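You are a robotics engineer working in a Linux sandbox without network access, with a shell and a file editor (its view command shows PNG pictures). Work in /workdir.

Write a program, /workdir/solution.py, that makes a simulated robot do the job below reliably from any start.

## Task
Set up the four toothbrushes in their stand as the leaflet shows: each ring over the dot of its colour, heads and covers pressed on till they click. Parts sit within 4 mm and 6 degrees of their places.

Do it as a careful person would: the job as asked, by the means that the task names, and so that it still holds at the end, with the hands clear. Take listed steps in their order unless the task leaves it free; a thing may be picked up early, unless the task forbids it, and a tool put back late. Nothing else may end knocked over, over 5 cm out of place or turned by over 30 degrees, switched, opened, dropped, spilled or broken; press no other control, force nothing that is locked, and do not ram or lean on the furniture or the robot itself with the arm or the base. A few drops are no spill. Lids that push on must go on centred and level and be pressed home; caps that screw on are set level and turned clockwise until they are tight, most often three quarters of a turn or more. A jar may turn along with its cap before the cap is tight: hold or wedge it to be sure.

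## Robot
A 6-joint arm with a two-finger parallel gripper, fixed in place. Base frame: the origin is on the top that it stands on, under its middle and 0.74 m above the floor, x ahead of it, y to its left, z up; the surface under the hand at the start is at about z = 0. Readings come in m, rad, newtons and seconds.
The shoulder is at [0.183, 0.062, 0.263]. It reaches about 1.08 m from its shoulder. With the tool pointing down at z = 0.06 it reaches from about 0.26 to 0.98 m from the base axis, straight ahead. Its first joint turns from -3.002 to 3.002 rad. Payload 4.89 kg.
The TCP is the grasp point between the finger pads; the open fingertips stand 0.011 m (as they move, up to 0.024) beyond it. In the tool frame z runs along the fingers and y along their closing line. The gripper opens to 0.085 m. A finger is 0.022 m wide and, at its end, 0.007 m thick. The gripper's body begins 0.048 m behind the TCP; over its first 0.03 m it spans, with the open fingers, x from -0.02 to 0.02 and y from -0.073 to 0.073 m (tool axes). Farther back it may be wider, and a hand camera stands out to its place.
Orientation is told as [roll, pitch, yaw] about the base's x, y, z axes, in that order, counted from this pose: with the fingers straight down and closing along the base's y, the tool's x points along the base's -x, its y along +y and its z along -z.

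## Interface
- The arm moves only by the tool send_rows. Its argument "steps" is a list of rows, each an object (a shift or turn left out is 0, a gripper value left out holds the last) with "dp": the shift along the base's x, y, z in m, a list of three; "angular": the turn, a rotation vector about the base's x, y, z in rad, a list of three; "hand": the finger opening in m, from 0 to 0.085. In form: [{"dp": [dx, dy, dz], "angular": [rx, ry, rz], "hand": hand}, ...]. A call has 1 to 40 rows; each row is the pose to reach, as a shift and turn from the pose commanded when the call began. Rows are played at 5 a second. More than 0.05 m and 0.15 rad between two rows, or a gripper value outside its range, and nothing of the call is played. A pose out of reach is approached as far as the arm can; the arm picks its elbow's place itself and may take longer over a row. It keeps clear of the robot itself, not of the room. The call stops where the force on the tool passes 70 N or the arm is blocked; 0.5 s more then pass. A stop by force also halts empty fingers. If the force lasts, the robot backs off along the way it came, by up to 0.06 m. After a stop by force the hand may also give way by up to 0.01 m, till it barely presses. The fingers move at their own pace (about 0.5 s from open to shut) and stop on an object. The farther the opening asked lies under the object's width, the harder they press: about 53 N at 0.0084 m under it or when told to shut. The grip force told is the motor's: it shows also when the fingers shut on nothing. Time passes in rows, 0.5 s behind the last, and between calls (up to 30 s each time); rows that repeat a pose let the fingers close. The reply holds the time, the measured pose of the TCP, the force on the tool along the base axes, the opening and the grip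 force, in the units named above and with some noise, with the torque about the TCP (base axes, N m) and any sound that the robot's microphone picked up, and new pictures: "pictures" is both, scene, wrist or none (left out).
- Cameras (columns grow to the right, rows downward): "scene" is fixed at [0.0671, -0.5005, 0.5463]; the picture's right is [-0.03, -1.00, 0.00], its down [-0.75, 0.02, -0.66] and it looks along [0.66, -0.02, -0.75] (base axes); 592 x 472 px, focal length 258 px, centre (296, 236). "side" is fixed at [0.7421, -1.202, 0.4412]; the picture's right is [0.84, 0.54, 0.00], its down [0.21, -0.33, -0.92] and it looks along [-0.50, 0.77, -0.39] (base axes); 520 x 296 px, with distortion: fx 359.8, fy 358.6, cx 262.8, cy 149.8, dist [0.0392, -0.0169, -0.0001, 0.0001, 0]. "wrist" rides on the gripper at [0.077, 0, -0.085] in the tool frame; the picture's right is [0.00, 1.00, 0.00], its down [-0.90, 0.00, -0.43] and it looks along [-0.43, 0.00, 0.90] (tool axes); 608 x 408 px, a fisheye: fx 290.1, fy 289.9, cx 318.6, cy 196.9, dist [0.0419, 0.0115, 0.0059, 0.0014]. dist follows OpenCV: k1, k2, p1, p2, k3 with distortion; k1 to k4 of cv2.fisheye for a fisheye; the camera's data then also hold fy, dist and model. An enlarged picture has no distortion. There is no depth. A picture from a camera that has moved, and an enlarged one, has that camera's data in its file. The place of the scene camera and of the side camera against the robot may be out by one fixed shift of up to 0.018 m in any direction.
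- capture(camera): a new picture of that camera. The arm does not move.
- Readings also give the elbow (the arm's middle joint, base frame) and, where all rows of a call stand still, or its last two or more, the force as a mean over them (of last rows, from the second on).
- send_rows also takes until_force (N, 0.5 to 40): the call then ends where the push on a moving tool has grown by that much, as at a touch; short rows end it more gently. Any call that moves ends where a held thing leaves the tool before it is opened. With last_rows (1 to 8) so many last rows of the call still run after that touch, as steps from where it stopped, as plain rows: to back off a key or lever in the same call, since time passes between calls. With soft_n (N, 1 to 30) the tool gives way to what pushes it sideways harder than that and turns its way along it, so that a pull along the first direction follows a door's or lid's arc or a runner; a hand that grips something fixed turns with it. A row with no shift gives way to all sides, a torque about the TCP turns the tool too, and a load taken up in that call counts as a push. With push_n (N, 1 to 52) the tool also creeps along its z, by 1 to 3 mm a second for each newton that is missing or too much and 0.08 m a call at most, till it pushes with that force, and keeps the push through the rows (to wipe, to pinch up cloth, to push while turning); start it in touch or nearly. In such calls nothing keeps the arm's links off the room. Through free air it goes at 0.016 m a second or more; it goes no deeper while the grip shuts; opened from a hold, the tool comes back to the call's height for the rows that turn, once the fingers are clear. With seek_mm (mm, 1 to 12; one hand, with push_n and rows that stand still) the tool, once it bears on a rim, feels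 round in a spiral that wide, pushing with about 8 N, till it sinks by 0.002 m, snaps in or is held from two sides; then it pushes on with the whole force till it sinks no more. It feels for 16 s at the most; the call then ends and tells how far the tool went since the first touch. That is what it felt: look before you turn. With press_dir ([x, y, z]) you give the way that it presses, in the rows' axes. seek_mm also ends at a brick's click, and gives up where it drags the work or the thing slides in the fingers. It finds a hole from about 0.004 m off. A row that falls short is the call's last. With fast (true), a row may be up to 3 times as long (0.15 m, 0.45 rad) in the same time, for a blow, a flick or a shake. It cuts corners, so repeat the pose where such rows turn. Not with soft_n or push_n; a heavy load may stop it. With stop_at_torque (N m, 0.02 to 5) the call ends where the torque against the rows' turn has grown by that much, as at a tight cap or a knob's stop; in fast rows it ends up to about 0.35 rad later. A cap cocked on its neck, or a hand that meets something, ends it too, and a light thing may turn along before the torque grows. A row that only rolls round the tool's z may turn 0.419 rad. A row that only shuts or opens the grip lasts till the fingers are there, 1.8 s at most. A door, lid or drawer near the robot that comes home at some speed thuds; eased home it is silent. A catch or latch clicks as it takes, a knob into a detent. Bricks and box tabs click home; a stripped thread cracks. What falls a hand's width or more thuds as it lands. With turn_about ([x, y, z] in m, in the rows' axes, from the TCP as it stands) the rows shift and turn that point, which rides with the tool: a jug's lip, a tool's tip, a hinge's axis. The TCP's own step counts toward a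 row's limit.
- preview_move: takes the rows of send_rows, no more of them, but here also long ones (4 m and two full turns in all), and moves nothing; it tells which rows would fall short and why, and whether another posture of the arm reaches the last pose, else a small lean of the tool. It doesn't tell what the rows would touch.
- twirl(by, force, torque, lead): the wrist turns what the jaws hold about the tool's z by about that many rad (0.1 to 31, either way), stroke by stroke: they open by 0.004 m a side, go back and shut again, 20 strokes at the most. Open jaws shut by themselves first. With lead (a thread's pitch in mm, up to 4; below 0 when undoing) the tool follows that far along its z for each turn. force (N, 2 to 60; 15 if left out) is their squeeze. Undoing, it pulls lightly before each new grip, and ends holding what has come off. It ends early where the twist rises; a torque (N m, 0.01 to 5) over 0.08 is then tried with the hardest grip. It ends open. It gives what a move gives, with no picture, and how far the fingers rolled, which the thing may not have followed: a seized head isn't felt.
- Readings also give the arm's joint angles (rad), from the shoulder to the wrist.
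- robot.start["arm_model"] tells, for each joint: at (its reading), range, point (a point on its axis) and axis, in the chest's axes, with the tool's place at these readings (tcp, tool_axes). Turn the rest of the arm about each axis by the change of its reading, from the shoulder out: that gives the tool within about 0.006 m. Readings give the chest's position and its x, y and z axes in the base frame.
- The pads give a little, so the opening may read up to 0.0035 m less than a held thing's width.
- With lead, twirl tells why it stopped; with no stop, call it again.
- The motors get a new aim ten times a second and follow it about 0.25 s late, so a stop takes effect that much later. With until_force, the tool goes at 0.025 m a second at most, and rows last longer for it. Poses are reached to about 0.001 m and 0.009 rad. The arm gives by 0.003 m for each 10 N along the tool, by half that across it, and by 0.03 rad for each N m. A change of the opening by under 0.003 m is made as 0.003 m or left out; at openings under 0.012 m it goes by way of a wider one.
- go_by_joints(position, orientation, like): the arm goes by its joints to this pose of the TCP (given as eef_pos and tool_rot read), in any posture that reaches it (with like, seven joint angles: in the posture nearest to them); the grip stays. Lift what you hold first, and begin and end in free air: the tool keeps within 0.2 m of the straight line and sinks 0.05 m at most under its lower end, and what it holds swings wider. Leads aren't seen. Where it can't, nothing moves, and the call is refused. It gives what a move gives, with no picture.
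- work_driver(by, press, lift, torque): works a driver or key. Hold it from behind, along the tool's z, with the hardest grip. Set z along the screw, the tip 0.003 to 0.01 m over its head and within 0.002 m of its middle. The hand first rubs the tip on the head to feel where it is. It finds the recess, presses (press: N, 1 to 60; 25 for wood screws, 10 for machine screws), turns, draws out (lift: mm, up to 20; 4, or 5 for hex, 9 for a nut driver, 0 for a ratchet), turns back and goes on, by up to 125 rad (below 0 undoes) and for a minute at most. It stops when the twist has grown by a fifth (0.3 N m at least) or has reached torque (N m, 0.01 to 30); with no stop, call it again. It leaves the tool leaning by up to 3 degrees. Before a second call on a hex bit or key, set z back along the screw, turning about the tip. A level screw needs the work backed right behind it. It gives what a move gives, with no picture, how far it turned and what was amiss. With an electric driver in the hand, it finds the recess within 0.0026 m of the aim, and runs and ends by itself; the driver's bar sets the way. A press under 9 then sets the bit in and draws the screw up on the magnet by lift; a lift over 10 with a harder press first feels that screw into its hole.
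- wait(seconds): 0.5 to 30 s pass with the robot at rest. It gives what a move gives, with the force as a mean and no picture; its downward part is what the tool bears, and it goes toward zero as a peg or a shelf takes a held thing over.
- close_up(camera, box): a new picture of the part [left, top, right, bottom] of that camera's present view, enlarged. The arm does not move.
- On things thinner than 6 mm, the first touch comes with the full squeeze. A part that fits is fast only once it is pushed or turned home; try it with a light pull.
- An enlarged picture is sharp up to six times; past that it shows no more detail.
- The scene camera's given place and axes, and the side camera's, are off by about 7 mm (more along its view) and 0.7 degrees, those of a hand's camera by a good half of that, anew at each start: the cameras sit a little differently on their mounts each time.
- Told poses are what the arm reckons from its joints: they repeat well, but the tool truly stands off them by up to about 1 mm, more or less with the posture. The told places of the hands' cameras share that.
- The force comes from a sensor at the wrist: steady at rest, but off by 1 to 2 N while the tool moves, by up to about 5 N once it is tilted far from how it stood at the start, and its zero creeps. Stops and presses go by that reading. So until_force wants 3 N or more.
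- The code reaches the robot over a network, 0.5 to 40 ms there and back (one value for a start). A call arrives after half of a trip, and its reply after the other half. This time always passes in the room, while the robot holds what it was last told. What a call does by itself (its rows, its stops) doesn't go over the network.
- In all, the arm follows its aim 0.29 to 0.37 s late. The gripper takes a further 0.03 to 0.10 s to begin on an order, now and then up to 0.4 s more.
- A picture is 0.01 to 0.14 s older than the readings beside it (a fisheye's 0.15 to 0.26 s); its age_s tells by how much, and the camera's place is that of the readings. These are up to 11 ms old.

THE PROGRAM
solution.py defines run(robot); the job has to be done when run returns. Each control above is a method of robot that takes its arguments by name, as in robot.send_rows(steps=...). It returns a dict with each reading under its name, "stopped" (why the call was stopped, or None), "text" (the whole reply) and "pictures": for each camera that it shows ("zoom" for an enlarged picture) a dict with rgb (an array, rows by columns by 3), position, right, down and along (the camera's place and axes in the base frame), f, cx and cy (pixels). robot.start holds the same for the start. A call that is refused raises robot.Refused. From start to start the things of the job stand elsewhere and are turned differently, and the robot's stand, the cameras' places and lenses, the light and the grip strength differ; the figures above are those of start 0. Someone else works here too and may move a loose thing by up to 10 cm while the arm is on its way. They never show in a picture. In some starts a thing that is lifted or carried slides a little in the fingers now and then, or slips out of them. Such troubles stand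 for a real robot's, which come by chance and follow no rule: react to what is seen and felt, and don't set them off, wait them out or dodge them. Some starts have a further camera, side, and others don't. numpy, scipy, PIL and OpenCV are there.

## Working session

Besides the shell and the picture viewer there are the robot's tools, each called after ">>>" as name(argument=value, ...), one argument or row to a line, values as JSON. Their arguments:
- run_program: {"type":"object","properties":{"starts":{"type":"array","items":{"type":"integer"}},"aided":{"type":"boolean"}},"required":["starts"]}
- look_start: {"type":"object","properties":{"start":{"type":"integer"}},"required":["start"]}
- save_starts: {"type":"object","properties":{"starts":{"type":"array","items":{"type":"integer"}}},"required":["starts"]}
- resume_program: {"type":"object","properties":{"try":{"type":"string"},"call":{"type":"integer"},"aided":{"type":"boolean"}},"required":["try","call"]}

Start 0 reads:
time_s: 0.0
eef_pos: [0.3759, -0.3269, 0.327]
tool_rot: [0.0, -0.002, 0.0]
contact_force: [0.0, 0.0, 0.0]
ft_torque: [0.0, 0.0, 0.0]
gripper_width: 0.0853
grasp_force: 0.1
joint angles: [-1.103, -0.094, 0.0, 1.969, 1.874, 1.569, -1.103]
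elbow: [0.0479, 0.039, 0.6861]
chest position: [0.0, 0.0, 0.263]
chest axes: [[1.0, 0.0, 0.0], [0.0, 1.0, 0.0], [0.0, 0.0, 1.0]]
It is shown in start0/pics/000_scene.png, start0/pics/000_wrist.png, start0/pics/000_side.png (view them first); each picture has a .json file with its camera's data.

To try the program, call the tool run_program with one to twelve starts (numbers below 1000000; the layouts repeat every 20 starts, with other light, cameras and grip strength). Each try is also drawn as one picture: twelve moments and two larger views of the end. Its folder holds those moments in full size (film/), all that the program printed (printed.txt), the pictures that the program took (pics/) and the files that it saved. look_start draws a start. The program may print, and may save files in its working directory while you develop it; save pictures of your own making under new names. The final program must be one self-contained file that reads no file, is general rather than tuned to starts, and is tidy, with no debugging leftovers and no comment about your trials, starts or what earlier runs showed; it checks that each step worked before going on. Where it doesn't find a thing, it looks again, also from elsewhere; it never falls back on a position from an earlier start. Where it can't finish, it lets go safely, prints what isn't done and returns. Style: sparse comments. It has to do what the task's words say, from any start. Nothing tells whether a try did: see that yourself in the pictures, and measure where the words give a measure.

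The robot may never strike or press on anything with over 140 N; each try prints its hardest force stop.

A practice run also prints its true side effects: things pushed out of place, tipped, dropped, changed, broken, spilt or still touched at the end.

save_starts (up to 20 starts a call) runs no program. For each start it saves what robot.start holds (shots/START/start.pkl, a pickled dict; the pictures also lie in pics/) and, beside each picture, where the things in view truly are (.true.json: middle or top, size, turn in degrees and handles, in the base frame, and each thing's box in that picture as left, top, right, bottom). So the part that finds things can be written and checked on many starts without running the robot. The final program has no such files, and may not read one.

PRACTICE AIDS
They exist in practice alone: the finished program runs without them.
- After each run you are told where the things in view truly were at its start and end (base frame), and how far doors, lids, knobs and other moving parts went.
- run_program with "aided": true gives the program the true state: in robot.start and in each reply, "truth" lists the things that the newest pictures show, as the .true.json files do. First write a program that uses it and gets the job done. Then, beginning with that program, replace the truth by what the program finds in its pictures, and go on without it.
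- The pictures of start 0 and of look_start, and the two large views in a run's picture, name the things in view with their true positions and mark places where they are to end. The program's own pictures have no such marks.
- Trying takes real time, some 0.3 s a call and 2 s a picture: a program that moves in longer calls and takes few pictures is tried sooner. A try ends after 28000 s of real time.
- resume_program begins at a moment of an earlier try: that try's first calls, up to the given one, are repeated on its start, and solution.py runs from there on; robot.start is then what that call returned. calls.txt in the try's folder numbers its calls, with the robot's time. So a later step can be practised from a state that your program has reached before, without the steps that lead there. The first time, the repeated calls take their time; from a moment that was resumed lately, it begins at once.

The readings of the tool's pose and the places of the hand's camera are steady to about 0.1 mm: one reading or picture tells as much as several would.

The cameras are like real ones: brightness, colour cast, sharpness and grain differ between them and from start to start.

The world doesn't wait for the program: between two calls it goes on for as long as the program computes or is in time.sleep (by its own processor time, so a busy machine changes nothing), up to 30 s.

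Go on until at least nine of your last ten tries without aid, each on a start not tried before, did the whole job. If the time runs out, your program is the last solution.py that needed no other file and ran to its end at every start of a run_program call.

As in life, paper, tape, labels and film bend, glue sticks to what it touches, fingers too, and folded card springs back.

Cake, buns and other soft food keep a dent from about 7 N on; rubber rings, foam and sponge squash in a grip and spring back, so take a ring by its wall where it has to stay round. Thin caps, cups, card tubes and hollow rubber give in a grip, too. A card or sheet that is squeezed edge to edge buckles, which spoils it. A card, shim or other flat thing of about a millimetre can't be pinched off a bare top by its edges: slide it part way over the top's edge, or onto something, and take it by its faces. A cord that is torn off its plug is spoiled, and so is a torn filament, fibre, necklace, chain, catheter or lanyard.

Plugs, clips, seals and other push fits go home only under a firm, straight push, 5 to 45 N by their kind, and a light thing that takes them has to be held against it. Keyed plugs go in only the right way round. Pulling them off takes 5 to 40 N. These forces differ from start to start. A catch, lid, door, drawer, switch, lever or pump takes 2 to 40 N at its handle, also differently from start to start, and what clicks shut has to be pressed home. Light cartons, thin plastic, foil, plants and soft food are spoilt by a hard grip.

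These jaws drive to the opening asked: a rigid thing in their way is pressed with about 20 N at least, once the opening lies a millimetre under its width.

```bash
cd /workdir; ls -laR . | head -50; cat start0/pics/*.json; nproc; free -g; python3 -c "import cv2, scipy, numpy; print(cv2.__version__, scipy.__version__, numpy.__version__)"
```

```text
.:
total 16
drwxr-xr-x  4 agent agent 4096 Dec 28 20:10 .
drwxr-xr-x 22 root  root  4096 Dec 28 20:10 ..
drwxr-xr-x  2 agent agent 4096 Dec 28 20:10 pics
drwxr-xr-x  3 agent agent 4096 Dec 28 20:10 start0

./pics:
total 8
drwxr-xr-x 2 agent agent 4096 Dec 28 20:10 .
drwxr-xr-x 4 agent agent 4096 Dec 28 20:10 ..

./start0:
total 12
drwxr-xr-x 3 agent agent 4096 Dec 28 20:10 .
drwxr-xr-x 4 agent agent 4096 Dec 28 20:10 ..
drwxr-xr-x 2 agent agent 4096 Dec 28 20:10 pics

./start0/pics:
total 1084
drwxr-xr-x 2 agent agent   4096 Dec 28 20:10 .
drwxr-xr-x 3 agent agent   4096 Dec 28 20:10 ..
-rw-r--r-- 1 agent agent    200 Jan  1  1970 000_scene.json
-rw-r--r-- 1 agent agent 406336 Jan  1  1970 000_scene.png
-rw-r--r-- 1 agent agent    275 Jan  1  1970 000_side.json
-rw-r--r-- 1 agent agent 273146 Jan  1  1970 000_side.png
-rw-r--r-- 1 agent agent    270 Jan  1  1970 000_wrist.json
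-rw-r--r-- 1 agent agent 402383 Jan  1  1970 000_wrist.png
{"position": [0.0671, -0.5005, 0.5463], "right": [-0.0296, -0.9996, 0.0], "down": [-0.7546, 0.0223, -0.6558], "along": [0.6555, -0.0194, -0.7549], "f": 258.4, "cx": 296.0, "cy": 236.0, "age_s": 0.096}{"position": [0.7421, -1.202, 0.4412], "right": [0.8403, 0.5421, 0.0], "down": [0.2137, -0.3312, -0.919], "along": [-0.4982, 0.7723, -0.3942], "f": 359.8, "cx": 262.8, "cy": 149.8, "fy": 358.6, "dist": [0.0392, -0.0169, -0.0001, 0.0001, 0], "model": "radial", "age_s": 0.087}{"position": [0.2988, -0.3272, 0.4112], "right": [-0.0014, 1.0, -0.0007], "down": [0.9014, 0.0016, 0.4331], "along": [0.4331, -0.0, -0.9014], "f": 290.1, "cx": 318.6, "cy": 196.9, "fy": 289.9, "dist": [0.0419, 0.0115, 0.0059, 0.0014], "model": "fisheye", "age_s": 0.176}2
               total        used        free      shared  buff/cache   available
Mem:               3           0           3           0           0           3
Swap:              0           0           0
4.12.0 1.16.1 2.3.5
```

View /workdir/start0/pics/000_scene.png

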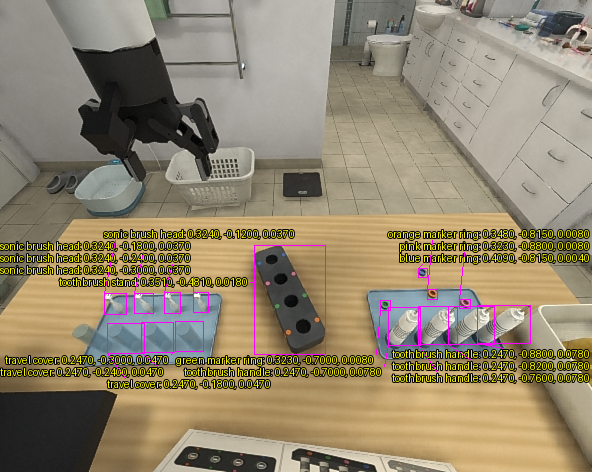

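View /workdir/start0/pics/000_wrist.png

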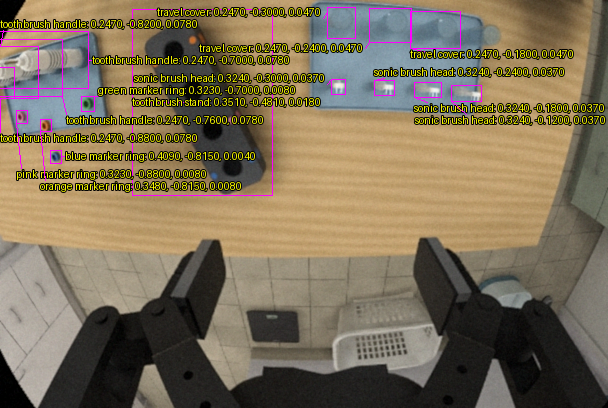

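View /workdir/start0/pics/000_side.png

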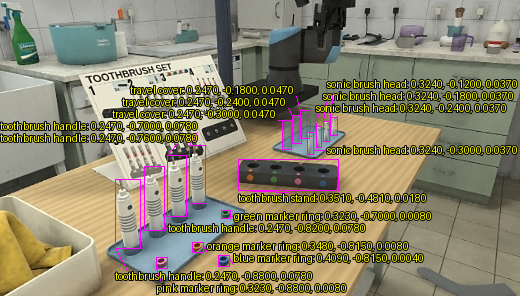

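>>> save_starts(
  starts=[0,1,2,3,4,5,6,7,8,9,10,11,12,13,14,15,16,17,18,19],
)

```text
shots/0: start.pkl, pics/000_scene.true.json, pics/000_wrist.true.json, pics/000_side.true.json
shots/1: start.pkl, pics/000_scene.true.json, pics/000_wrist.true.json, pics/000_side.true.json
shots/2: start.pkl, pics/000_scene.true.json, pics/000_wrist.true.json, pics/000_side.true.json
shots/3: start.pkl, pics/000_scene.true.json, pics/000_wrist.true.json, pics/000_side.true.json
shots/4: start.pkl, pics/000_scene.true.json, pics/000_wrist.true.json, pics/000_side.true.json
shots/5: start.pkl, pics/000_scene.true.json, pics/000_wrist.true.json, pics/000_side.true.json
shots/6: start.pkl, pics/000_scene.true.json, pics/000_wrist.true.json, pics/000_side.true.json
shots/7: start.pkl, pics/000_scene.true.json, pics/000_wrist.true.json, pics/000_side.true.json
shots/8: start.pkl, pics/000_scene.true.json, pics/000_wrist.true.json, pics/000_side.true.json
shots/9: start.pkl, pics/000_scene.true.json, pics/000_wrist.true.json, pics/000_side.true.json
shots/10: start.pkl, pics/000_scene.true.json, pics/000_wrist.true.json, pics/000_side.true.json
shots/11: start.pkl, pics/000_scene.true.json, pics/000_wrist.true.json, pics/000_side.true.json
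shots/12: start.pkl, pics/000_scene.true.json, pics/000_wrist.true.json, pics/000_side.true.json
shots/13: start.pkl, pics/000_scene.true.json, pics/000_wrist.true.json, pics/000_side.true.json
shots/14: start.pkl, pics/000_scene.true.json, pics/000_wrist.true.json, pics/000_side.true.json
shots/15: start.pkl, pics/000_scene.true.json, pics/000_wrist.true.json, pics/000_side.true.json
shots/16: start.pkl, pics/000_scene.true.json, pics/000_wrist.true.json, pics/000_side.true.json
shots/17: start.pkl, pics/000_scene.true.json, pics/000_wrist.true.json, pics/000_side.true.json
shots/18: start.pkl, pics/000_scene.true.json, pics/000_wrist.true.json, pics/000_side.true.json
shots/19: start.pkl, pics/000_scene.true.json, pics/000_wrist.true.json, pics/000_side.true.json
```

```bash
cd /workdir; ls -la shots/0 shots/0/pics; cat shots/0/pics/000_scene.true.json | python3 -m json.tool --compact; python3 -c "
import pickle
d=pickle.load(open('shots/0/start.pkl','rb'))
for k,v in d.items():
    if k=='pictures':
        for c,p in v.items(): print(c,{a:(b if a!='rgb' else b.shape) for a,b in p.items()})
    else: print(k,v)
"
```

```text
shots/0:
total 2012
drwxr-xr-x  3 agent agent    4096 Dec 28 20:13 .
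drwxr-xr-x 22 agent agent    4096 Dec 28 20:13 ..
drwxr-xr-x  2 agent agent    4096 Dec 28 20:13 pics
-rw-r--r--  1 agent agent 2047499 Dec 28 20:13 start.pkl

shots/0/pics:
total 1044
drwxr-xr-x 2 agent agent   4096 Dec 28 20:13 .
drwxr-xr-x 3 agent agent   4096 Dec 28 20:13 ..
-rw-r--r-- 1 agent agent    200 Jan  1  1970 000_scene.json
-rw-r--r-- 1 agent agent 387015 Jan  1  1970 000_scene.png
-rw-r--r-- 1 agent agent   2848 Jan  1  1970 000_scene.true.json
-rw-r--r-- 1 agent agent    275 Jan  1  1970 000_side.json
-rw-r--r-- 1 agent agent 250980 Jan  1  1970 000_side.png
-rw-r--r-- 1 agent agent   2848 Jan  1  1970 000_side.true.json
-rw-r--r-- 1 agent agent    270 Jan  1  1970 000_wrist.json
-rw-r--r-- 1 agent agent 392847 Jan  1  1970 000_wrist.png
-rw-r--r-- 1 agent agent   2809 Jan  1  1970 000_wrist.true.json
{"time_s":0.0,"things":[{"name":"toothbrush stand","centre":[0.351,-0.481,0.018],"size":[0.25,0.076,0.036],"yaw":-157.0,"tilt":0,"foot_top_z":[0.0,0.036],"box":[254,245,325,354]},{"name":"toothbrush handle","centre":[0.247,-0.88,0.078],"size":[0.027,0.027,0.147],"yaw":90.0,"tilt":0,"foot_top_z":[0.004,0.151],"box":[477,305,530,343]},{"name":"blue marker ring","centre":[0.409,-0.815,0.004],"size":[0.019,0.018,0.009],"yaw":111.0,"tilt":0,"foot_top_z":[0.0,0.009],"box":[418,268,427,277]},{"name":"toothbrush handle","centre":[0.247,-0.82,0.078],"size":[0.027,0.027,0.147],"yaw":90.0,"tilt":0,"foot_top_z":[0.004,0.151],"box":[448,306,494,344]},{"name":"pink marker ring","centre":[0.323,-0.88,0.008],"size":[0.019,0.018,0.009],"yaw":90.0,"tilt":0,"foot_top_z":[0.004,0.013],"box":[459,299,470,308]},{"name":"toothbrush handle","centre":[0.247,-0.76,0.078],"size":[0.027,0.027,0.147],"yaw":90.0,"tilt":0,"foot_top_z":[0.004,0.151],"box":[418,306,457,344]},{"name":"green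 marker ring","centre":[0.323,-0.7,0.008],"size":[0.019,0.018,0.009],"yaw":90.0,"tilt":0,"foot_top_z":[0.004,0.013],"box":[380,300,390,310]},{"name":"toothbrush handle","centre":[0.247,-0.7,0.078],"size":[0.027,0.027,0.147],"yaw":90.0,"tilt":0,"foot_top_z":[0.004,0.151],"box":[388,307,420,345]},{"name":"orange marker ring","centre":[0.348,-0.815,0.008],"size":[0.019,0.018,0.009],"yaw":-17.0,"tilt":0,"foot_top_z":[0.004,0.013],"box":[427,289,437,299]},{"name":"sonic brush head","centre":[0.324,-0.3,0.037],"size":[0.013,0.015,0.066],"yaw":90.0,"tilt":0,"foot_top_z":[0.004,0.07],"box":[193,292,208,312]},{"name":"travel cover","centre":[0.247,-0.3,0.047],"size":[0.026,0.026,0.086],"yaw":90.0,"tilt":0,"foot_top_z":[0.004,0.091],"box":[175,321,203,351]},{"name":"sonic brush head","centre":[0.324,-0.24,0.037],"size":[0.013,0.015,0.066],"yaw":90.0,"tilt":0,"foot_top_z":[0.004,0.07],"box":[164,292,180,313]},{"name":"travel cover","centre":[0.247,-0.24,0.047],"size":[0.026,0.026,0.086],"yaw":90.0,"tilt":0,"foot_top_z":[0.004,0.091],"box":[141,322,173,352]},{"name":"sonic brush head","centre":[0.324,-0.18,0.037],"size":[0.013,0.015,0.066],"yaw":90.0,"tilt":0,"foot_top_z":[0.004,0.07],"box":[134,293,153,313]},{"name":"travel cover","centre":[0.247,-0.18,0.047],"size":[0.026,0.026,0.086],"yaw":90.0,"tilt":0,"foot_top_z":[0.004,0.091],"box":[107,323,144,353]},{"name":"sonic brush head","centre":[0.324,-0.12,0.037],"size":[0.013,0.015,0.066],"yaw":90.0,"tilt":0,"foot_top_z":[0.004,0.07],"box":[104,293,126,314]}]}
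stopped None
text time_s: 0.0
eef_pos: [0.3759, -0.3269, 0.327]
tool_rot: [0.0, -0.002, 0.0]
contact_force: [0.0, 0.0, 0.0]
ft_torque: [0.0, 0.0, 0.0]
gripper_width: 0.0853
grasp_force: 0.1
joint angles: [-1.103, -0.094, 0.0, 1.969, 1.874, 1.569, -1.103]
elbow: [0.0479, 0.039, 0.6861]
chest position: [0.0, 0.0, 0.263]
chest axes: [[1.0, 0.0, 0.0], [0.0, 1.0, 0.0], [0.0, 0.0, 1.0]]
time_s 0.0
eef_pos [0.3759, -0.3269, 0.327]
tool_rot [0.0, -0.002, 0.0]
contact_force [0.0, 0.0, 0.0]
ft_torque [0.0, 0.0, 0.0]
gripper_width 0.0853
grasp_force 0.1
joint angles [-1.103, -0.094, 0.0, 1.969, 1.874, 1.569, -1.103]
elbow [0.0479, 0.039, 0.6861]
chest position [0.0, 0.0, 0.263]
chest axes [[1.0, 0.0, 0.0], [0.0, 1.0, 0.0], [0.0, 0.0, 1.0]]
scene {'position': array([ 0.0671, -0.5005,  0.5463]), 'right': array([-0.0296, -0.9996,  0.    ]), 'down': array([-0.7546,  0.0223, -0.6558]), 'along': array([ 0.6555, -0.0194, -0.7549]), 'f': 258.4, 'cx': 296.0, 'cy': 236.0, 'age_s': 0.096, 'rgb': (472, 592, 3)}
wrist {'position': array([ 0.2988, -0.3272,  0.4112]), 'right': array([-1.4e-03,  1.0e+00, -7.0e-04]), 'down': array([0.9014, 0.0016, 0.4331]), 'along': array([ 0.4331, -0.    , -0.9014]), 'f': 290.1, 'cx': 318.6, 'cy': 196.9, 'fy': 289.9, 'dist': array([0.0419, 0.0115, 0.0059, 0.0014]), 'model': 'fisheye', 'age_s': 0.176, 'rgb': (408, 608, 3)}
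side {'position': array([ 0.7421, -1.202 ,  0.4412]), 'right': array([0.8403, 0.5421, 0.    ]), 'down': array([ 0.2137, -0.3312, -0.919 ]), 'along': array([-0.4982,  0.7723, -0.3942]), 'f': 359.8, 'cx': 262.8, 'cy': 149.8, 'fy': 358.6, 'dist': array([ 0.0392, -0.0169, -0.0001,  0.0001,  0.    ]), 'model': 'radial', 'age_s': 0.087, 'rgb': (296, 520, 3)}
arm_model {'at': [-1.1027, -0.09442, 0.0, 1.96838, 1.87518, 1.56923, -1.1034], 'range': [[-2.96706, 2.96706], [-1.65806, 1.95477], [0.0, 0.0], [0.03491, 2.86234], [-1.15192, 4.76475], [-2.96706, 2.96706], [-3.05433, 3.05433]], 'point': [[0.06, 0.0, 0.0], [0.1831, 0.0623, 0.0], [0.1831, 0.0623, 0.0], [0.0482, 0.0389, 0.4231], [0.217, -0.295, 0.3061], [0.3303, -0.2376, 0.3061], [0.3756, -0.3269, 0.2063]], 'axis': [[0.0, 0.0, 1.0], [0.8924, 0.4513, 0.0], [0.0, 0.0, 0.0], [0.8924, 0.4513, 0.0], [-0.8924, -0.4513, 0.0], [-0.4513, 0.8924, -0.0012], [0.0019, -0.0004, -1.0]], 'slides': [False, False, False, False, False, False, False], 'tcp': [0.3759, -0.327, 0.0642], 'tool_axes': [[-1.0, -0.0008, -0.0019], [-0.0008, 1.0, -0.0004], [0.0019, -0.0004, -1.0]]}
```

```bash
cd /workdir; mkdir -p v; cat > mont.py <<'E'
import cv2, numpy as np, sys
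def mont(files, out, cols=2, scale=1.0, crop=None):
    ims=[]
    for f in files:
        im=cv2.imread(f) if isinstance(f,str) else f
        if crop: im=im[crop[1]:crop[3],crop[0]:crop[2]]
        if scale!=1: im=cv2.resize(im,None,fx=scale,fy=scale,interpolation=cv2.INTER_CUBIC if scale>1 else cv2.INTER_AREA)
        ims.append(im)
    h=max(i.shape[0] for i in ims); w=max(i.shape[1] for i in ims)
    rows=(len(ims)+cols-1)//cols
    M=np.zeros((rows*h,cols*w,3),np.uint8)
    for k,i in enumerate(ims):
        M[k//cols*h:k//cols*h+i.shape[0],k%cols*w:k%cols*w+i.shape[1]]=i
    cv2.imwrite(out,M)
if __name__=='__main__':
    mont(sys.argv[4:],sys.argv[1],int(sys.argv[2]),float(sys.argv[3]))
E
python3 mont.py v/a.png 1 3 shots/0/pics/000_side.png; python3 mont.py v/b.png 4 0.8 $(for i in $(seq 0 11); do echo shots/$i/pics/000_scene.png; done)
```

```text
(no output)
```

View /workdir/v/a.png

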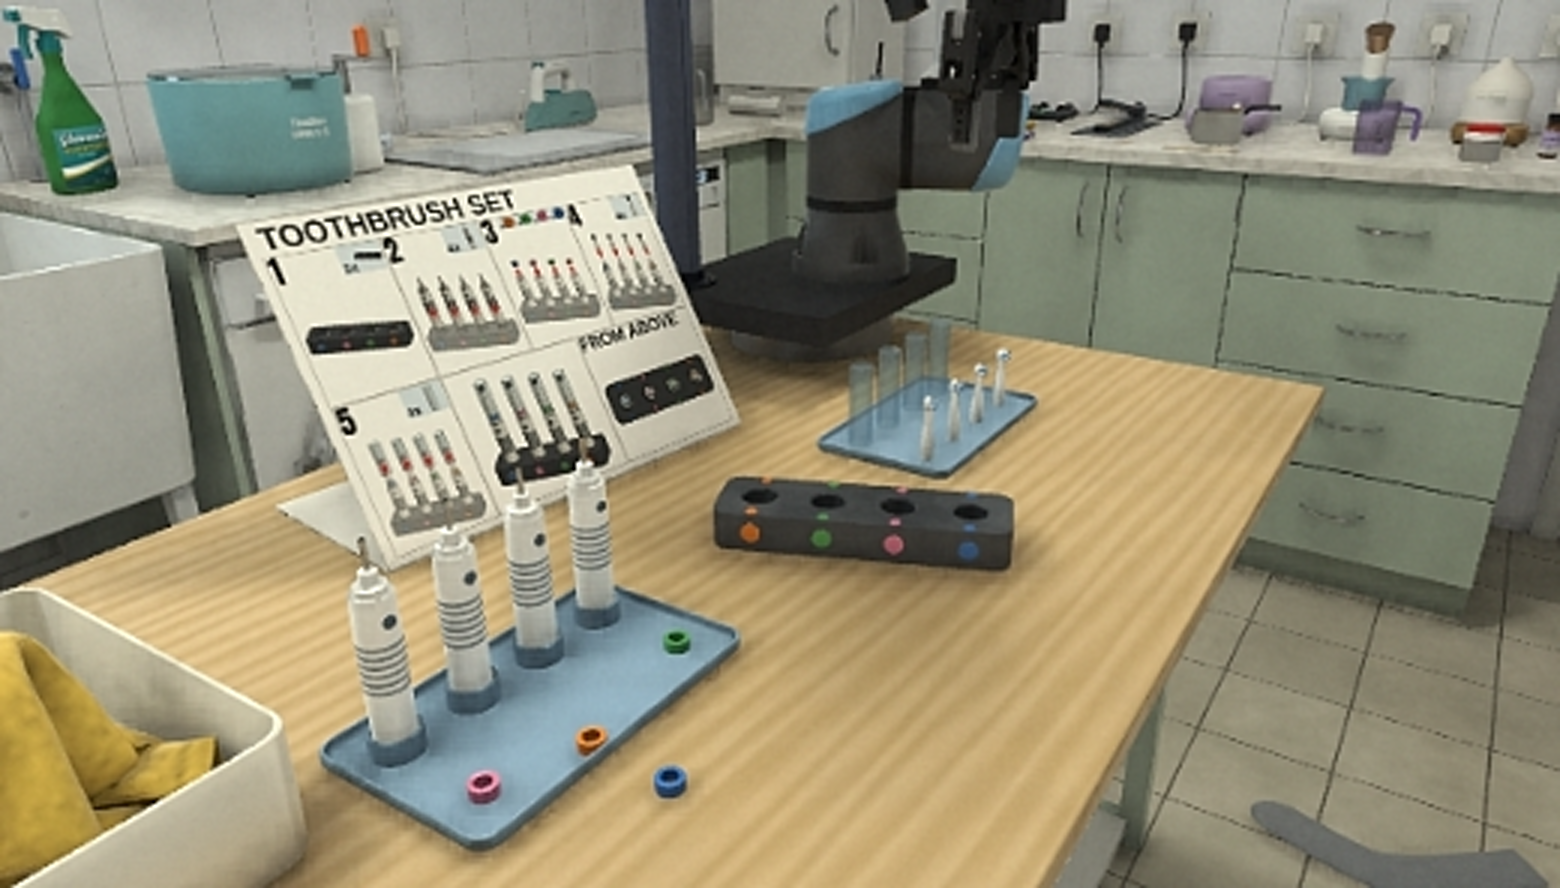

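View /workdir/v/b.png

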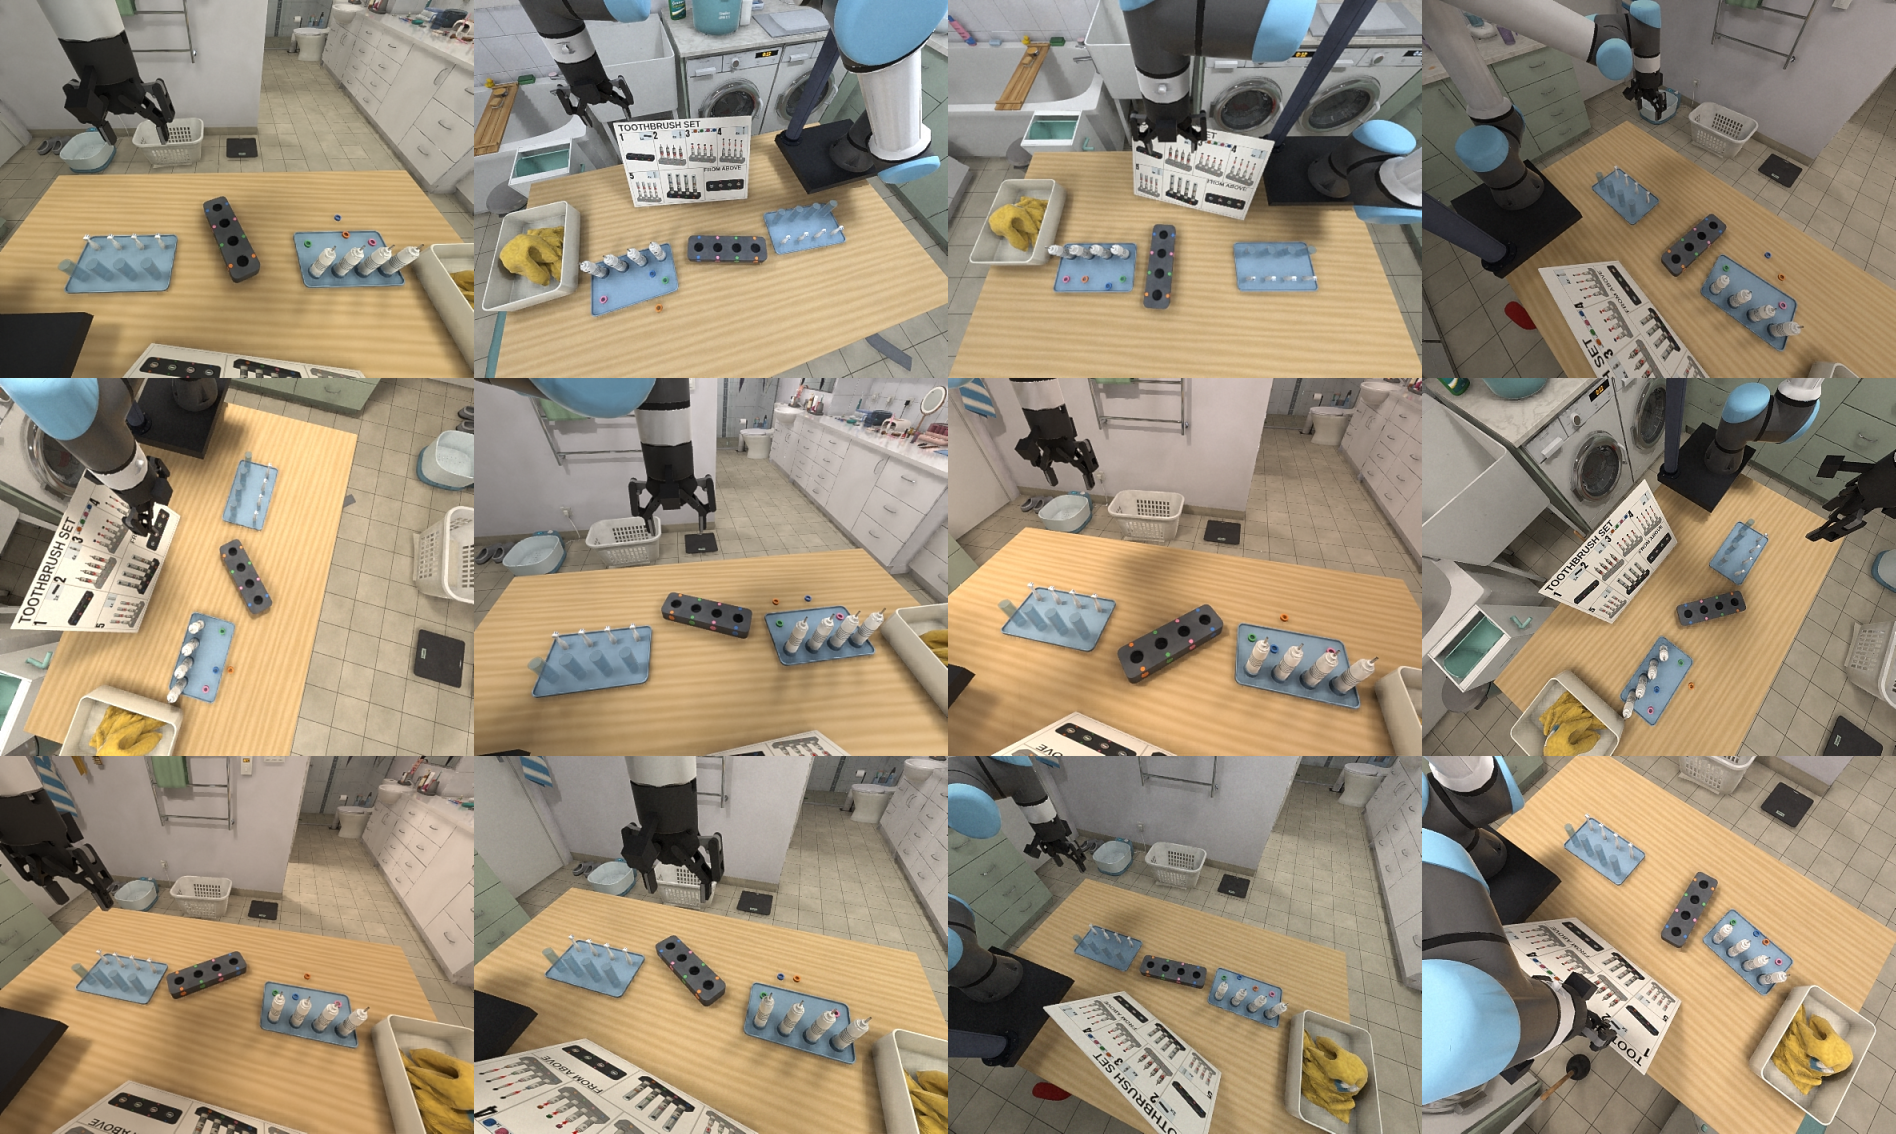

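```bash
cd /workdir; cat > tab.py <<'E'
import json,pickle,numpy as np
for s in range(20):
    d=pickle.load(open(f'shots/{s}/start.pkl','rb'))
    T={}
    for c in ['scene','side','wrist']:
        try: t=json.load(open(f'shots/{s}/pics/000_{c}.true.json'))['things']
        except: continue
        for x in t: T[(x['name'],tuple(x['centre']))]=x
    print('---',s,d['eef_pos'],d['tool_rot'],list(d['pictures']),d['joint angles'], {c:(p['rgb'].shape[:2],p['f']) for c,p in d['pictures'].items()})
    names=sorted(set(k[0] for k in T))
    for n in names:
        print('   ',n,[ (x['centre'],x['yaw']) for k,x in sorted(T.items()) if k[0]==n][:: 3 if 'ring' not in n and 'stand' not in n else 1])
E
python3 tab.py | cut -c1-260
```

```text
--- 0 [0.3759, -0.3269, 0.327] [0.0, -0.002, 0.0] ['scene', 'wrist', 'side'] [-1.103, -0.094, 0.0, 1.969, 1.874, 1.569, -1.103] {'scene': ((472, 592), 258.4), 'wrist': ((408, 608), 290.1), 'side': ((296, 520), 359.8)}
    blue marker ring [([0.409, -0.815, 0.004], 111.0)]
    green marker ring [([0.323, -0.7, 0.008], 90.0)]
    orange marker ring [([0.348, -0.815, 0.008], -17.0)]
    pink marker ring [([0.323, -0.88, 0.008], 90.0)]
    sonic brush head [([0.324, -0.3, 0.037], 90.0), ([0.324, -0.12, 0.037], 90.0)]
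    toothbrush handle [([0.247, -0.88, 0.078], 90.0), ([0.247, -0.7, 0.078], 90.0)]
    toothbrush stand [([0.351, -0.481, 0.018], -157.0)]
    travel cover [([0.247, -0.3, 0.047], 90.0)]
--- 1 [-0.0772, -0.7722, 0.3394] [0.0, 0.002, 0.002] ['scene', 'wrist', 'side'] [-1.918, 0.723, 0.0, 0.85, 1.571, 1.573, -1.92] {'scene': ((472, 592), 256.6), 'wrist': ((408, 608), 290.1), 'side': ((296, 520), 360.7)}
    blue marker ring [([0.243, -0.785, 0.008], -2.0)]
    green marker ring [([0.273, -0.75, 0.008], 90.0)]
    orange marker ring [([0.339, -0.781, 0.004], -108.0)]
    pink marker ring [([0.273, -0.93, 0.008], 90.0)]
    sonic brush head [([0.268, -0.352, 0.037], 84.0), ([0.287, -0.173, 0.037], 84.0)]
    toothbrush handle [([0.197, -0.93, 0.078], 90.0), ([0.197, -0.75, 0.078], 90.0)]
    toothbrush stand [([0.238, -0.542, 0.018], 73.0)]
    travel cover [([0.191, -0.343, 0.047], 84.0)]
--- 2 [0.1179, -0.5268, 0.353] [0.0, 0.0, 0.0] ['scene', 'wrist', 'side'] [-1.717, 0.075, 0.0, 1.733, 1.808, 1.571, -1.717] {'scene': ((472, 592), 251.8), 'wrist': ((408, 608), 290.1), 'side': ((296, 520), 377.0)}
    blue marker ring [([0.393, -0.742, 0.008], 119.0)]
    green marker ring [([0.373, -0.7, 0.008], 90.0)]
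    orange marker ring [([0.373, -0.82, 0.008], 90.0)]
    pink marker ring [([0.373, -0.88, 0.008], 90.0)]
    sonic brush head [([0.374, -0.3, 0.037], 90.0), ([0.374, -0.12, 0.037], 90.0)]
    toothbrush handle [([0.297, -0.88, 0.078], 90.0), ([0.297, -0.7, 0.078], 90.0)]
    toothbrush stand [([0.328, -0.578, 0.018], -4.0)]
    travel cover [([0.297, -0.3, 0.047], 90.0)]
--- 3 [0.5325, -0.1559, 0.2586] [0.0, 0.0, 0.0] ['scene', 'wrist', 'side'] [-0.592, 0.08, 0.0, 1.984, 2.065, 1.571, -0.592] {'scene': ((472, 592), 267.1), 'wrist': ((408, 608), 290.1), 'side': ((296, 520), 338.9)}
    blue marker ring [([0.498, -0.742, 0.004], 157.0)]
    green marker ring [([0.363, -0.662, 0.008], 97.0)]
    orange marker ring [([0.461, -0.805, 0.004], 15.0)]
    pink marker ring [([0.385, -0.841, 0.008], 97.0)]
    sonic brush head [([0.374, -0.3, 0.037], 90.0), ([0.374, -0.12, 0.037], 90.0)]
    toothbrush handle [([0.288, -0.671, 0.078], 97.0), ([0.31, -0.85, 0.078], 97.0)]
    toothbrush stand [([0.357, -0.539, 0.018], 174.0)]
    travel cover [([0.297, -0.3, 0.047], 90.0)]
--- 4 [0.1712, -0.5016, 0.2739] [0.0, 0.0, 0.0] ['scene', 'wrist', 'side'] [-1.616, 0.099, 0.0, 1.918, 2.019, 1.571, -1.616] {'scene': ((472, 592), 260.9), 'wrist': ((408, 608), 290.1), 'side': ((296, 520), 362.3)}
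    blue marker ring [([0.387, -0.869, 0.008], 63.0)]
    green marker ring [([0.373, -0.75, 0.008], 90.0)]
    orange marker ring [([0.432, -0.857, 0.004], 3.0)]
    pink marker ring [([0.373, -0.93, 0.008], 90.0)]
    sonic brush head [([0.374, -0.35, 0.037], 90.0), ([0.374, -0.17, 0.037], 90.0)]
    toothbrush handle [([0.297, -0.93, 0.078], 90.0), ([0.297, -0.75, 0.078], 90.0)]
    toothbrush stand [([0.396, -0.557, 0.018], 133.0)]
    travel cover [([0.297, -0.35, 0.047], 90.0)]
--- 5 [0.4208, -0.4841, 0.3094] [0.0, 0.002, 0.0] ['scene', 'wrist', 'side'] [-1.154, 0.276, 0.0, 1.606, 1.881, 1.573, -1.154] {'scene': ((472, 592), 273.7), 'wrist': ((408, 608), 290.1), 'side': ((296, 520), 347.2)}
    blue marker ring [([0.448, -0.861, 0.004], -123.0)]
    green marker ring [([0.37, -0.738, 0.008], 90.0)]
    orange marker ring [([0.448, -0.756, 0.004], -2.0)]
    pink marker ring [([0.369, -0.918, 0.008], 90.0)]
    sonic brush head [([0.374, -0.35, 0.037], 90.0), ([0.374, -0.17, 0.037], 90.0)]
    toothbrush handle [([0.293, -0.918, 0.078], 90.0), ([0.294, -0.738, 0.078], 90.0)]
    toothbrush stand [([0.42, -0.538, 0.018], 67.0)]
    travel cover [([0.297, -0.35, 0.047], 90.0)]
--- 6 [0.5212, -0.2853, 0.2885] [0.0, -0.002, 0.0] ['scene', 'wrist', 'side'] [-0.805, 0.152, 0.0, 1.819, 1.97, 1.569, -0.803] {'scene': ((472, 592), 298.1), 'wrist': ((408, 608), 290.1), 'side': ((296, 520), 394.6)}
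    blue marker ring [([0.355, -0.801, 0.008], 137.0)]
    green marker ring [([0.373, -0.75, 0.008], 90.0)]
    orange marker ring [([0.451, -0.833, 0.004], -3.0)]
    pink marker ring [([0.373, -0.93, 0.008], 90.0)]
    sonic brush head [([0.374, -0.35, 0.037], 90.0), ([0.374, -0.17, 0.037], 90.0)]
    toothbrush handle [([0.297, -0.93, 0.078], 90.0), ([0.297, -0.75, 0.078], 90.0)]
    toothbrush stand [([0.323, -0.565, 0.018], 133.0)]
    travel cover [([0.297, -0.35, 0.047], 90.0)]
--- 7 [0.3848, -0.2806, 0.346] [0.0, 0.0, 0.0] ['scene', 'wrist', 'side'] [-1.03, -0.173, 0.0, 1.984, 1.812, 1.571, -1.03] {'scene': ((472, 592), 215.4), 'wrist': ((408, 608), 290.1), 'side': ((296, 520), 385.8)}
    blue marker ring [([0.354, -0.869, 0.008], -48.0)]
    green marker ring [([0.373, -0.75, 0.008], 90.0)]
    orange marker ring [([0.445, -0.79, 0.004], -145.0)]
    pink marker ring [([0.373, -0.93, 0.008], 90.0)]
    sonic brush head [([0.374, -0.35, 0.037], 90.0), ([0.374, -0.17, 0.037], 90.0)]
    toothbrush handle [([0.297, -0.93, 0.078], 90.0), ([0.297, -0.75, 0.078], 90.0)]
    toothbrush stand [([0.356, -0.527, 0.018], 50.0)]
    travel cover [([0.297, -0.35, 0.047], 90.0)]
--- 8 [0.2925, -0.3233, 0.3447] [0.0, 0.0, 0.0] ['scene', 'wrist', 'side'] [-1.29, -0.255, 0.0, 2.051, 1.796, 1.571, -1.29] {'scene': ((472, 592), 239.2), 'wrist': ((408, 608), 290.1), 'side': ((296, 520), 332.9)}
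    blue marker ring [([0.373, -0.76, 0.008], 90.0)]
    green marker ring [([0.373, -0.7, 0.008], 90.0)]
    orange marker ring [([0.457, -0.798, 0.004], 159.0)]
    pink marker ring [([0.373, -0.88, 0.008], 90.0)]
    sonic brush head [([0.374, -0.3, 0.037], 90.0), ([0.374, -0.12, 0.037], 90.0)]
    toothbrush handle [([0.297, -0.88, 0.078], 90.0), ([0.297, -0.7, 0.078], 90.0)]
    toothbrush stand [([0.394, -0.481, 0.018], 126.0)]
    travel cover [([0.297, -0.3, 0.047], 90.0)]
--- 9 [0.3329, -0.5075, 0.3309] [0.0, 0.0, 0.0] ['scene', 'wrist', 'side'] [-1.312, 0.197, 0.0, 1.649, 1.848, 1.571, -1.312] {'scene': ((472, 592), 277.8), 'wrist': ((408, 608), 290.1), 'side': ((296, 520), 336.4)}
    blue marker ring [([0.451, -0.74, 0.004], -39.0)]
    green marker ring [([0.373, -0.7, 0.008], 90.0)]
    orange marker ring [([0.457, -0.785, 0.004], -166.0)]
    pink marker ring [([0.373, -0.88, 0.008], 90.0)]
    sonic brush head [([0.374, -0.3, 0.037], 90.0), ([0.374, -0.12, 0.037], 90.0)]
    toothbrush handle [([0.297, -0.88, 0.078], 90.0), ([0.297, -0.7, 0.078], 90.0)]
    toothbrush stand [([0.398, -0.478, 0.018], -123.0)]
    travel cover [([0.297, -0.3, 0.047], 90.0)]
--- 10 [0.4482, -0.1029, 0.294] [0.0, -0.002, 0.002] ['scene', 'wrist', 'side'] [-0.6, -0.206, 0.0, 2.15, 1.946, 1.569, -0.602] {'scene': ((472, 592), 239.6), 'wrist': ((408, 608), 290.1), 'side': ((296, 520), 394.6)}
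    blue marker ring [([0.396, -0.755, 0.008], 163.0)]
    green marker ring [([0.373, -0.7, 0.008], 90.0)]
    orange marker ring [([0.373, -0.82, 0.008], 90.0)]
    pink marker ring [([0.373, -0.88, 0.008], 90.0)]
    sonic brush head [([0.374, -0.3, 0.037], 90.0), ([0.374, -0.12, 0.037], 90.0)]
    toothbrush handle [([0.297, -0.88, 0.078], 90.0), ([0.297, -0.7, 0.078], 90.0)]
    toothbrush stand [([0.324, -0.51, 0.018], 97.0)]
    travel cover [([0.297, -0.3, 0.047], 90.0)]
--- 11 [-0.0431, -0.5589, 0.2818] [0.0, 0.0, -0.002] ['scene', 'wrist', 'side'] [-1.99, 0.218, 0.0, 1.758, 1.976, 1.571, -1.99] {'scene': ((472, 592), 286.4), 'wrist': ((408, 608), 290.1), 'side': ((296, 520), 394.6)}
    blue marker ring [([0.393, -0.78, 0.008], -85.0)]
    green marker ring [([0.38, -0.702, 0.008], 83.0)]
    orange marker ring [([0.387, -0.818, 0.008], -2.0)]
    pink marker ring [([0.356, -0.88, 0.008], 83.0)]
    sonic brush head [([0.374, -0.3, 0.037], 90.0), ([0.374, -0.12, 0.037], 90.0)]
    toothbrush handle [([0.281, -0.871, 0.078], 83.0), ([0.304, -0.692, 0.078], 83.0)]
    toothbrush stand [([0.329, -0.568, 0.018], 7.0)]
    travel cover [([0.297, -0.3, 0.047], 90.0)]
--- 12 [0.2025, -0.5066, 0.2965] [0.0, 0.0, 0.0] ['scene', 'wrist', 'side'] [-1.553, 0.108, 0.0, 1.848, 1.957, 1.571, -1.553] {'scene': ((472, 592), 265.3), 'wrist': ((408, 608), 290.1), 'side': ((296, 520), 335.1)}
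    blue marker ring [([0.373, -0.705, 0.004], 138.0)]
    green marker ring [([0.323, -0.7, 0.008], 90.0)]
    orange marker ring [([0.407, -0.748, 0.004], 169.0)]
    pink marker ring [([0.323, -0.88, 0.008], 90.0)]
    sonic brush head [([0.321, -0.129, 0.037], 94.0), ([0.334, -0.308, 0.037], 94.0)]
    toothbrush handle [([0.247, -0.88, 0.078], 90.0), ([0.247, -0.7, 0.078], 90.0)]
    toothbrush stand [([0.302, -0.565, 0.018], 177.0)]
    travel cover [([0.249, -0.194, 0.047], 94.0)]
--- 13 [0.2543, -0.4775, 0.3266] [0.0, 0.0, 0.0] ['scene', 'wrist', 'side'] [-1.447, 0.058, 0.0, 1.82, 1.878, 1.571, -1.447] {'scene': ((472, 592), 267.2), 'wrist': ((408, 608), 290.1), 'side': ((296, 520), 362.2)}
    blue marker ring [([0.301, -0.837, 0.008], 124.0)]
    green marker ring [([0.323, -0.75, 0.008], 90.0)]
    orange marker ring [([0.404, -0.768, 0.004], -126.0)]
    pink marker ring [([0.323, -0.93, 0.008], 90.0)]
    sonic brush head [([0.319, -0.176, 0.037], 95.0), ([0.335, -0.355, 0.037], 95.0)]
    toothbrush handle [([0.247, -0.93, 0.078], 90.0), ([0.247, -0.75, 0.078], 90.0)]
    toothbrush stand [([0.353, -0.544, 0.018], 61.0)]
    travel cover [([0.248, -0.242, 0.047], 95.0)]
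--- 14 [0.4438, -0.347, 0.2794] [0.0, 0.0, -0.001] ['scene', 'wrist', 'side'] [-0.997, 0.103, 0.0, 1.901, 2.004, 1.571, -0.995] {'scene': ((472, 592), 247.7), 'wrist': ((408, 608), 290.1), 'side': ((296, 520), 394.6)}
    blue marker ring [([0.456, -0.835, 0.004], -123.0)]
    green marker ring [([0.373, -0.75, 0.008], 90.0)]
    orange marker ring [([0.389, -0.792, 0.008], 148.0)]
    pink marker ring [([0.373, -0.93, 0.008], 90.0)]
    sonic brush head [([0.374, -0.35, 0.037], 90.0), ([0.374, -0.17, 0.037], 90.0)]
    toothbrush handle [([0.297, -0.93, 0.078], 90.0), ([0.297, -0.75, 0.078], 90.0)]
    toothbrush stand [([0.398, -0.538, 0.018], 124.0)]
    travel cover [([0.297, -0.35, 0.047], 90.0)]
--- 15 [-0.0951, -0.77, 0.2944] [0.0, 0.0, 0.0] ['scene', 'wrist', 'side'] [-1.941, 0.731, 0.0, 0.948, 1.681, 1.571, -1.941] {'scene': ((472, 592), 199.5), 'wrist': ((408, 608), 290.1), 'side': ((296, 520), 363.6)}
    blue marker ring [([0.352, -0.743, 0.008], 51.0)]
    green marker ring [([0.341, -0.683, 0.008], 77.0)]
    orange marker ring [([0.359, -0.824, 0.004], -17.0)]
    pink marker ring [([0.301, -0.858, 0.008], 77.0)]
    sonic brush head [([0.319, -0.305, 0.037], 85.0), ([0.335, -0.125, 0.037], 85.0)]
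    toothbrush handle [([0.227, -0.842, 0.078], 77.0), ([0.267, -0.666, 0.078], 77.0)]
    toothbrush stand [([0.345, -0.506, 0.018], -20.0)]
    travel cover [([0.242, -0.298, 0.047], 85.0)]
--- 16 [0.536, -0.1778, 0.2835] [0.0, 0.0, 0.0] ['scene', 'wrist', 'side'] [-0.625, 0.077, 0.0, 1.918, 1.995, 1.571, -0.625] {'scene': ((472, 592), 234.3), 'wrist': ((408, 608), 290.1), 'side': ((296, 520), 330.8)}
    blue marker ring [([0.425, -0.806, 0.004], -82.0)]
    green marker ring [([0.37, -0.702, 0.008], 92.0)]
    orange marker ring [([0.453, -0.765, 0.004], 176.0)]
    pink marker ring [([0.377, -0.882, 0.008], 92.0)]
    sonic brush head [([0.374, -0.3, 0.037], 90.0), ([0.374, -0.12, 0.037], 90.0)]
    toothbrush handle [([0.294, -0.705, 0.078], 92.0), ([0.301, -0.885, 0.078], 92.0)]
    toothbrush stand [([0.335, -0.499, 0.018], -58.0)]
    travel cover [([0.297, -0.3, 0.047], 90.0)]
--- 17 [0.2773, -0.3433, 0.3207] [0.0, 0.0, 0.0] ['scene', 'wrist', 'side'] [-1.342, -0.216, 0.0, 2.086, 1.869, 1.571, -1.342] {'scene': ((472, 592), 256.8), 'wrist': ((408, 608), 290.1), 'side': ((296, 520), 335.3)}
    blue marker ring [([0.439, -0.827, 0.004], 9.0)]
    green marker ring [([0.374, -0.685, 0.008], 89.0)]
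    orange marker ring [([0.392, -0.811, 0.008], -70.0)]
    pink marker ring [([0.371, -0.865, 0.008], 89.0)]
    sonic brush head [([0.374, -0.3, 0.037], 90.0), ([0.374, -0.12, 0.037], 90.0)]
    toothbrush handle [([0.295, -0.864, 0.078], 89.0), ([0.298, -0.684, 0.078], 89.0)]
    toothbrush stand [([0.342, -0.512, 0.018], 144.0)]
    travel cover [([0.297, -0.3, 0.047], 90.0)]
--- 18 [0.4169, -0.2586, 0.3308] [0.0, 0.0, 0.0] ['scene', 'wrist', 'side'] [-0.935, -0.133, 0.0, 1.991, 1.859, 1.571, -0.935] {'scene': ((472, 592), 223.8), 'wrist': ((408, 608), 290.1), 'side': ((296, 520), 337.7)}
    blue marker ring [([0.357, -0.684, 0.008], -16.0)]
    green marker ring [([0.373, -0.65, 0.008], 90.0)]
    orange marker ring [([0.465, -0.726, 0.004], 68.0)]
    pink marker ring [([0.373, -0.83, 0.008], 90.0)]
    sonic brush head [([0.374, -0.25, 0.037], 90.0), ([0.374, -0.07, 0.037], 90.0)]
    toothbrush handle [([0.297, -0.83, 0.078], 90.0), ([0.297, -0.65, 0.078], 90.0)]
    toothbrush stand [([0.335, -0.543, 0.018], 9.0)]
    travel cover [([0.297, -0.25, 0.047], 90.0)]
--- 19 [0.5203, -0.2973, 0.2654] [0.0, 0.0, 0.0] ['scene', 'wrist', 'side'] [-0.82, 0.188, 0.0, 1.84, 2.028, 1.571, -0.82] {'scene': ((472, 592), 253.5), 'wrist': ((408, 608), 290.1), 'side': ((296, 520), 372.0)}
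    blue marker ring [([0.339, -0.831, 0.008], 64.0)]
    green marker ring [([0.373, -0.7, 0.008], 90.0)]
    orange marker ring [([0.336, -0.708, 0.008], -124.0)]
    pink marker ring [([0.373, -0.88, 0.008], 90.0)]
    sonic brush head [([0.369, -0.302, 0.037], 85.0), ([0.387, -0.123, 0.037], 85.0)]
    toothbrush handle [([0.297, -0.88, 0.078], 90.0), ([0.297, -0.7, 0.078], 90.0)]
    toothbrush stand [([0.402, -0.5, 0.018], -177.0)]
    travel cover [([0.293, -0.294, 0.047], 85.0)]
```

```bash
cd /workdir; cat > solution.py <<'E'
import numpy as np
def run(robot):
    for box in ([75,50,255,195],[80,65,165,135],[150,55,235,125],[105,115,190,185],[160,95,250,160],[100,140,220,265],[270,100,350,165],[230,145,345,200],[145,200,240,275]):
        r=robot.close_up(camera='side',box=box)
        p=r['pictures']['zoom']
        print(box,p['rgb'].shape,{k:v for k,v in p.items() if k!='rgb'})
    print(r['text'])
    print([m for m in dir(robot) if not m.startswith('_')])
E
```

```text
(no output)
```

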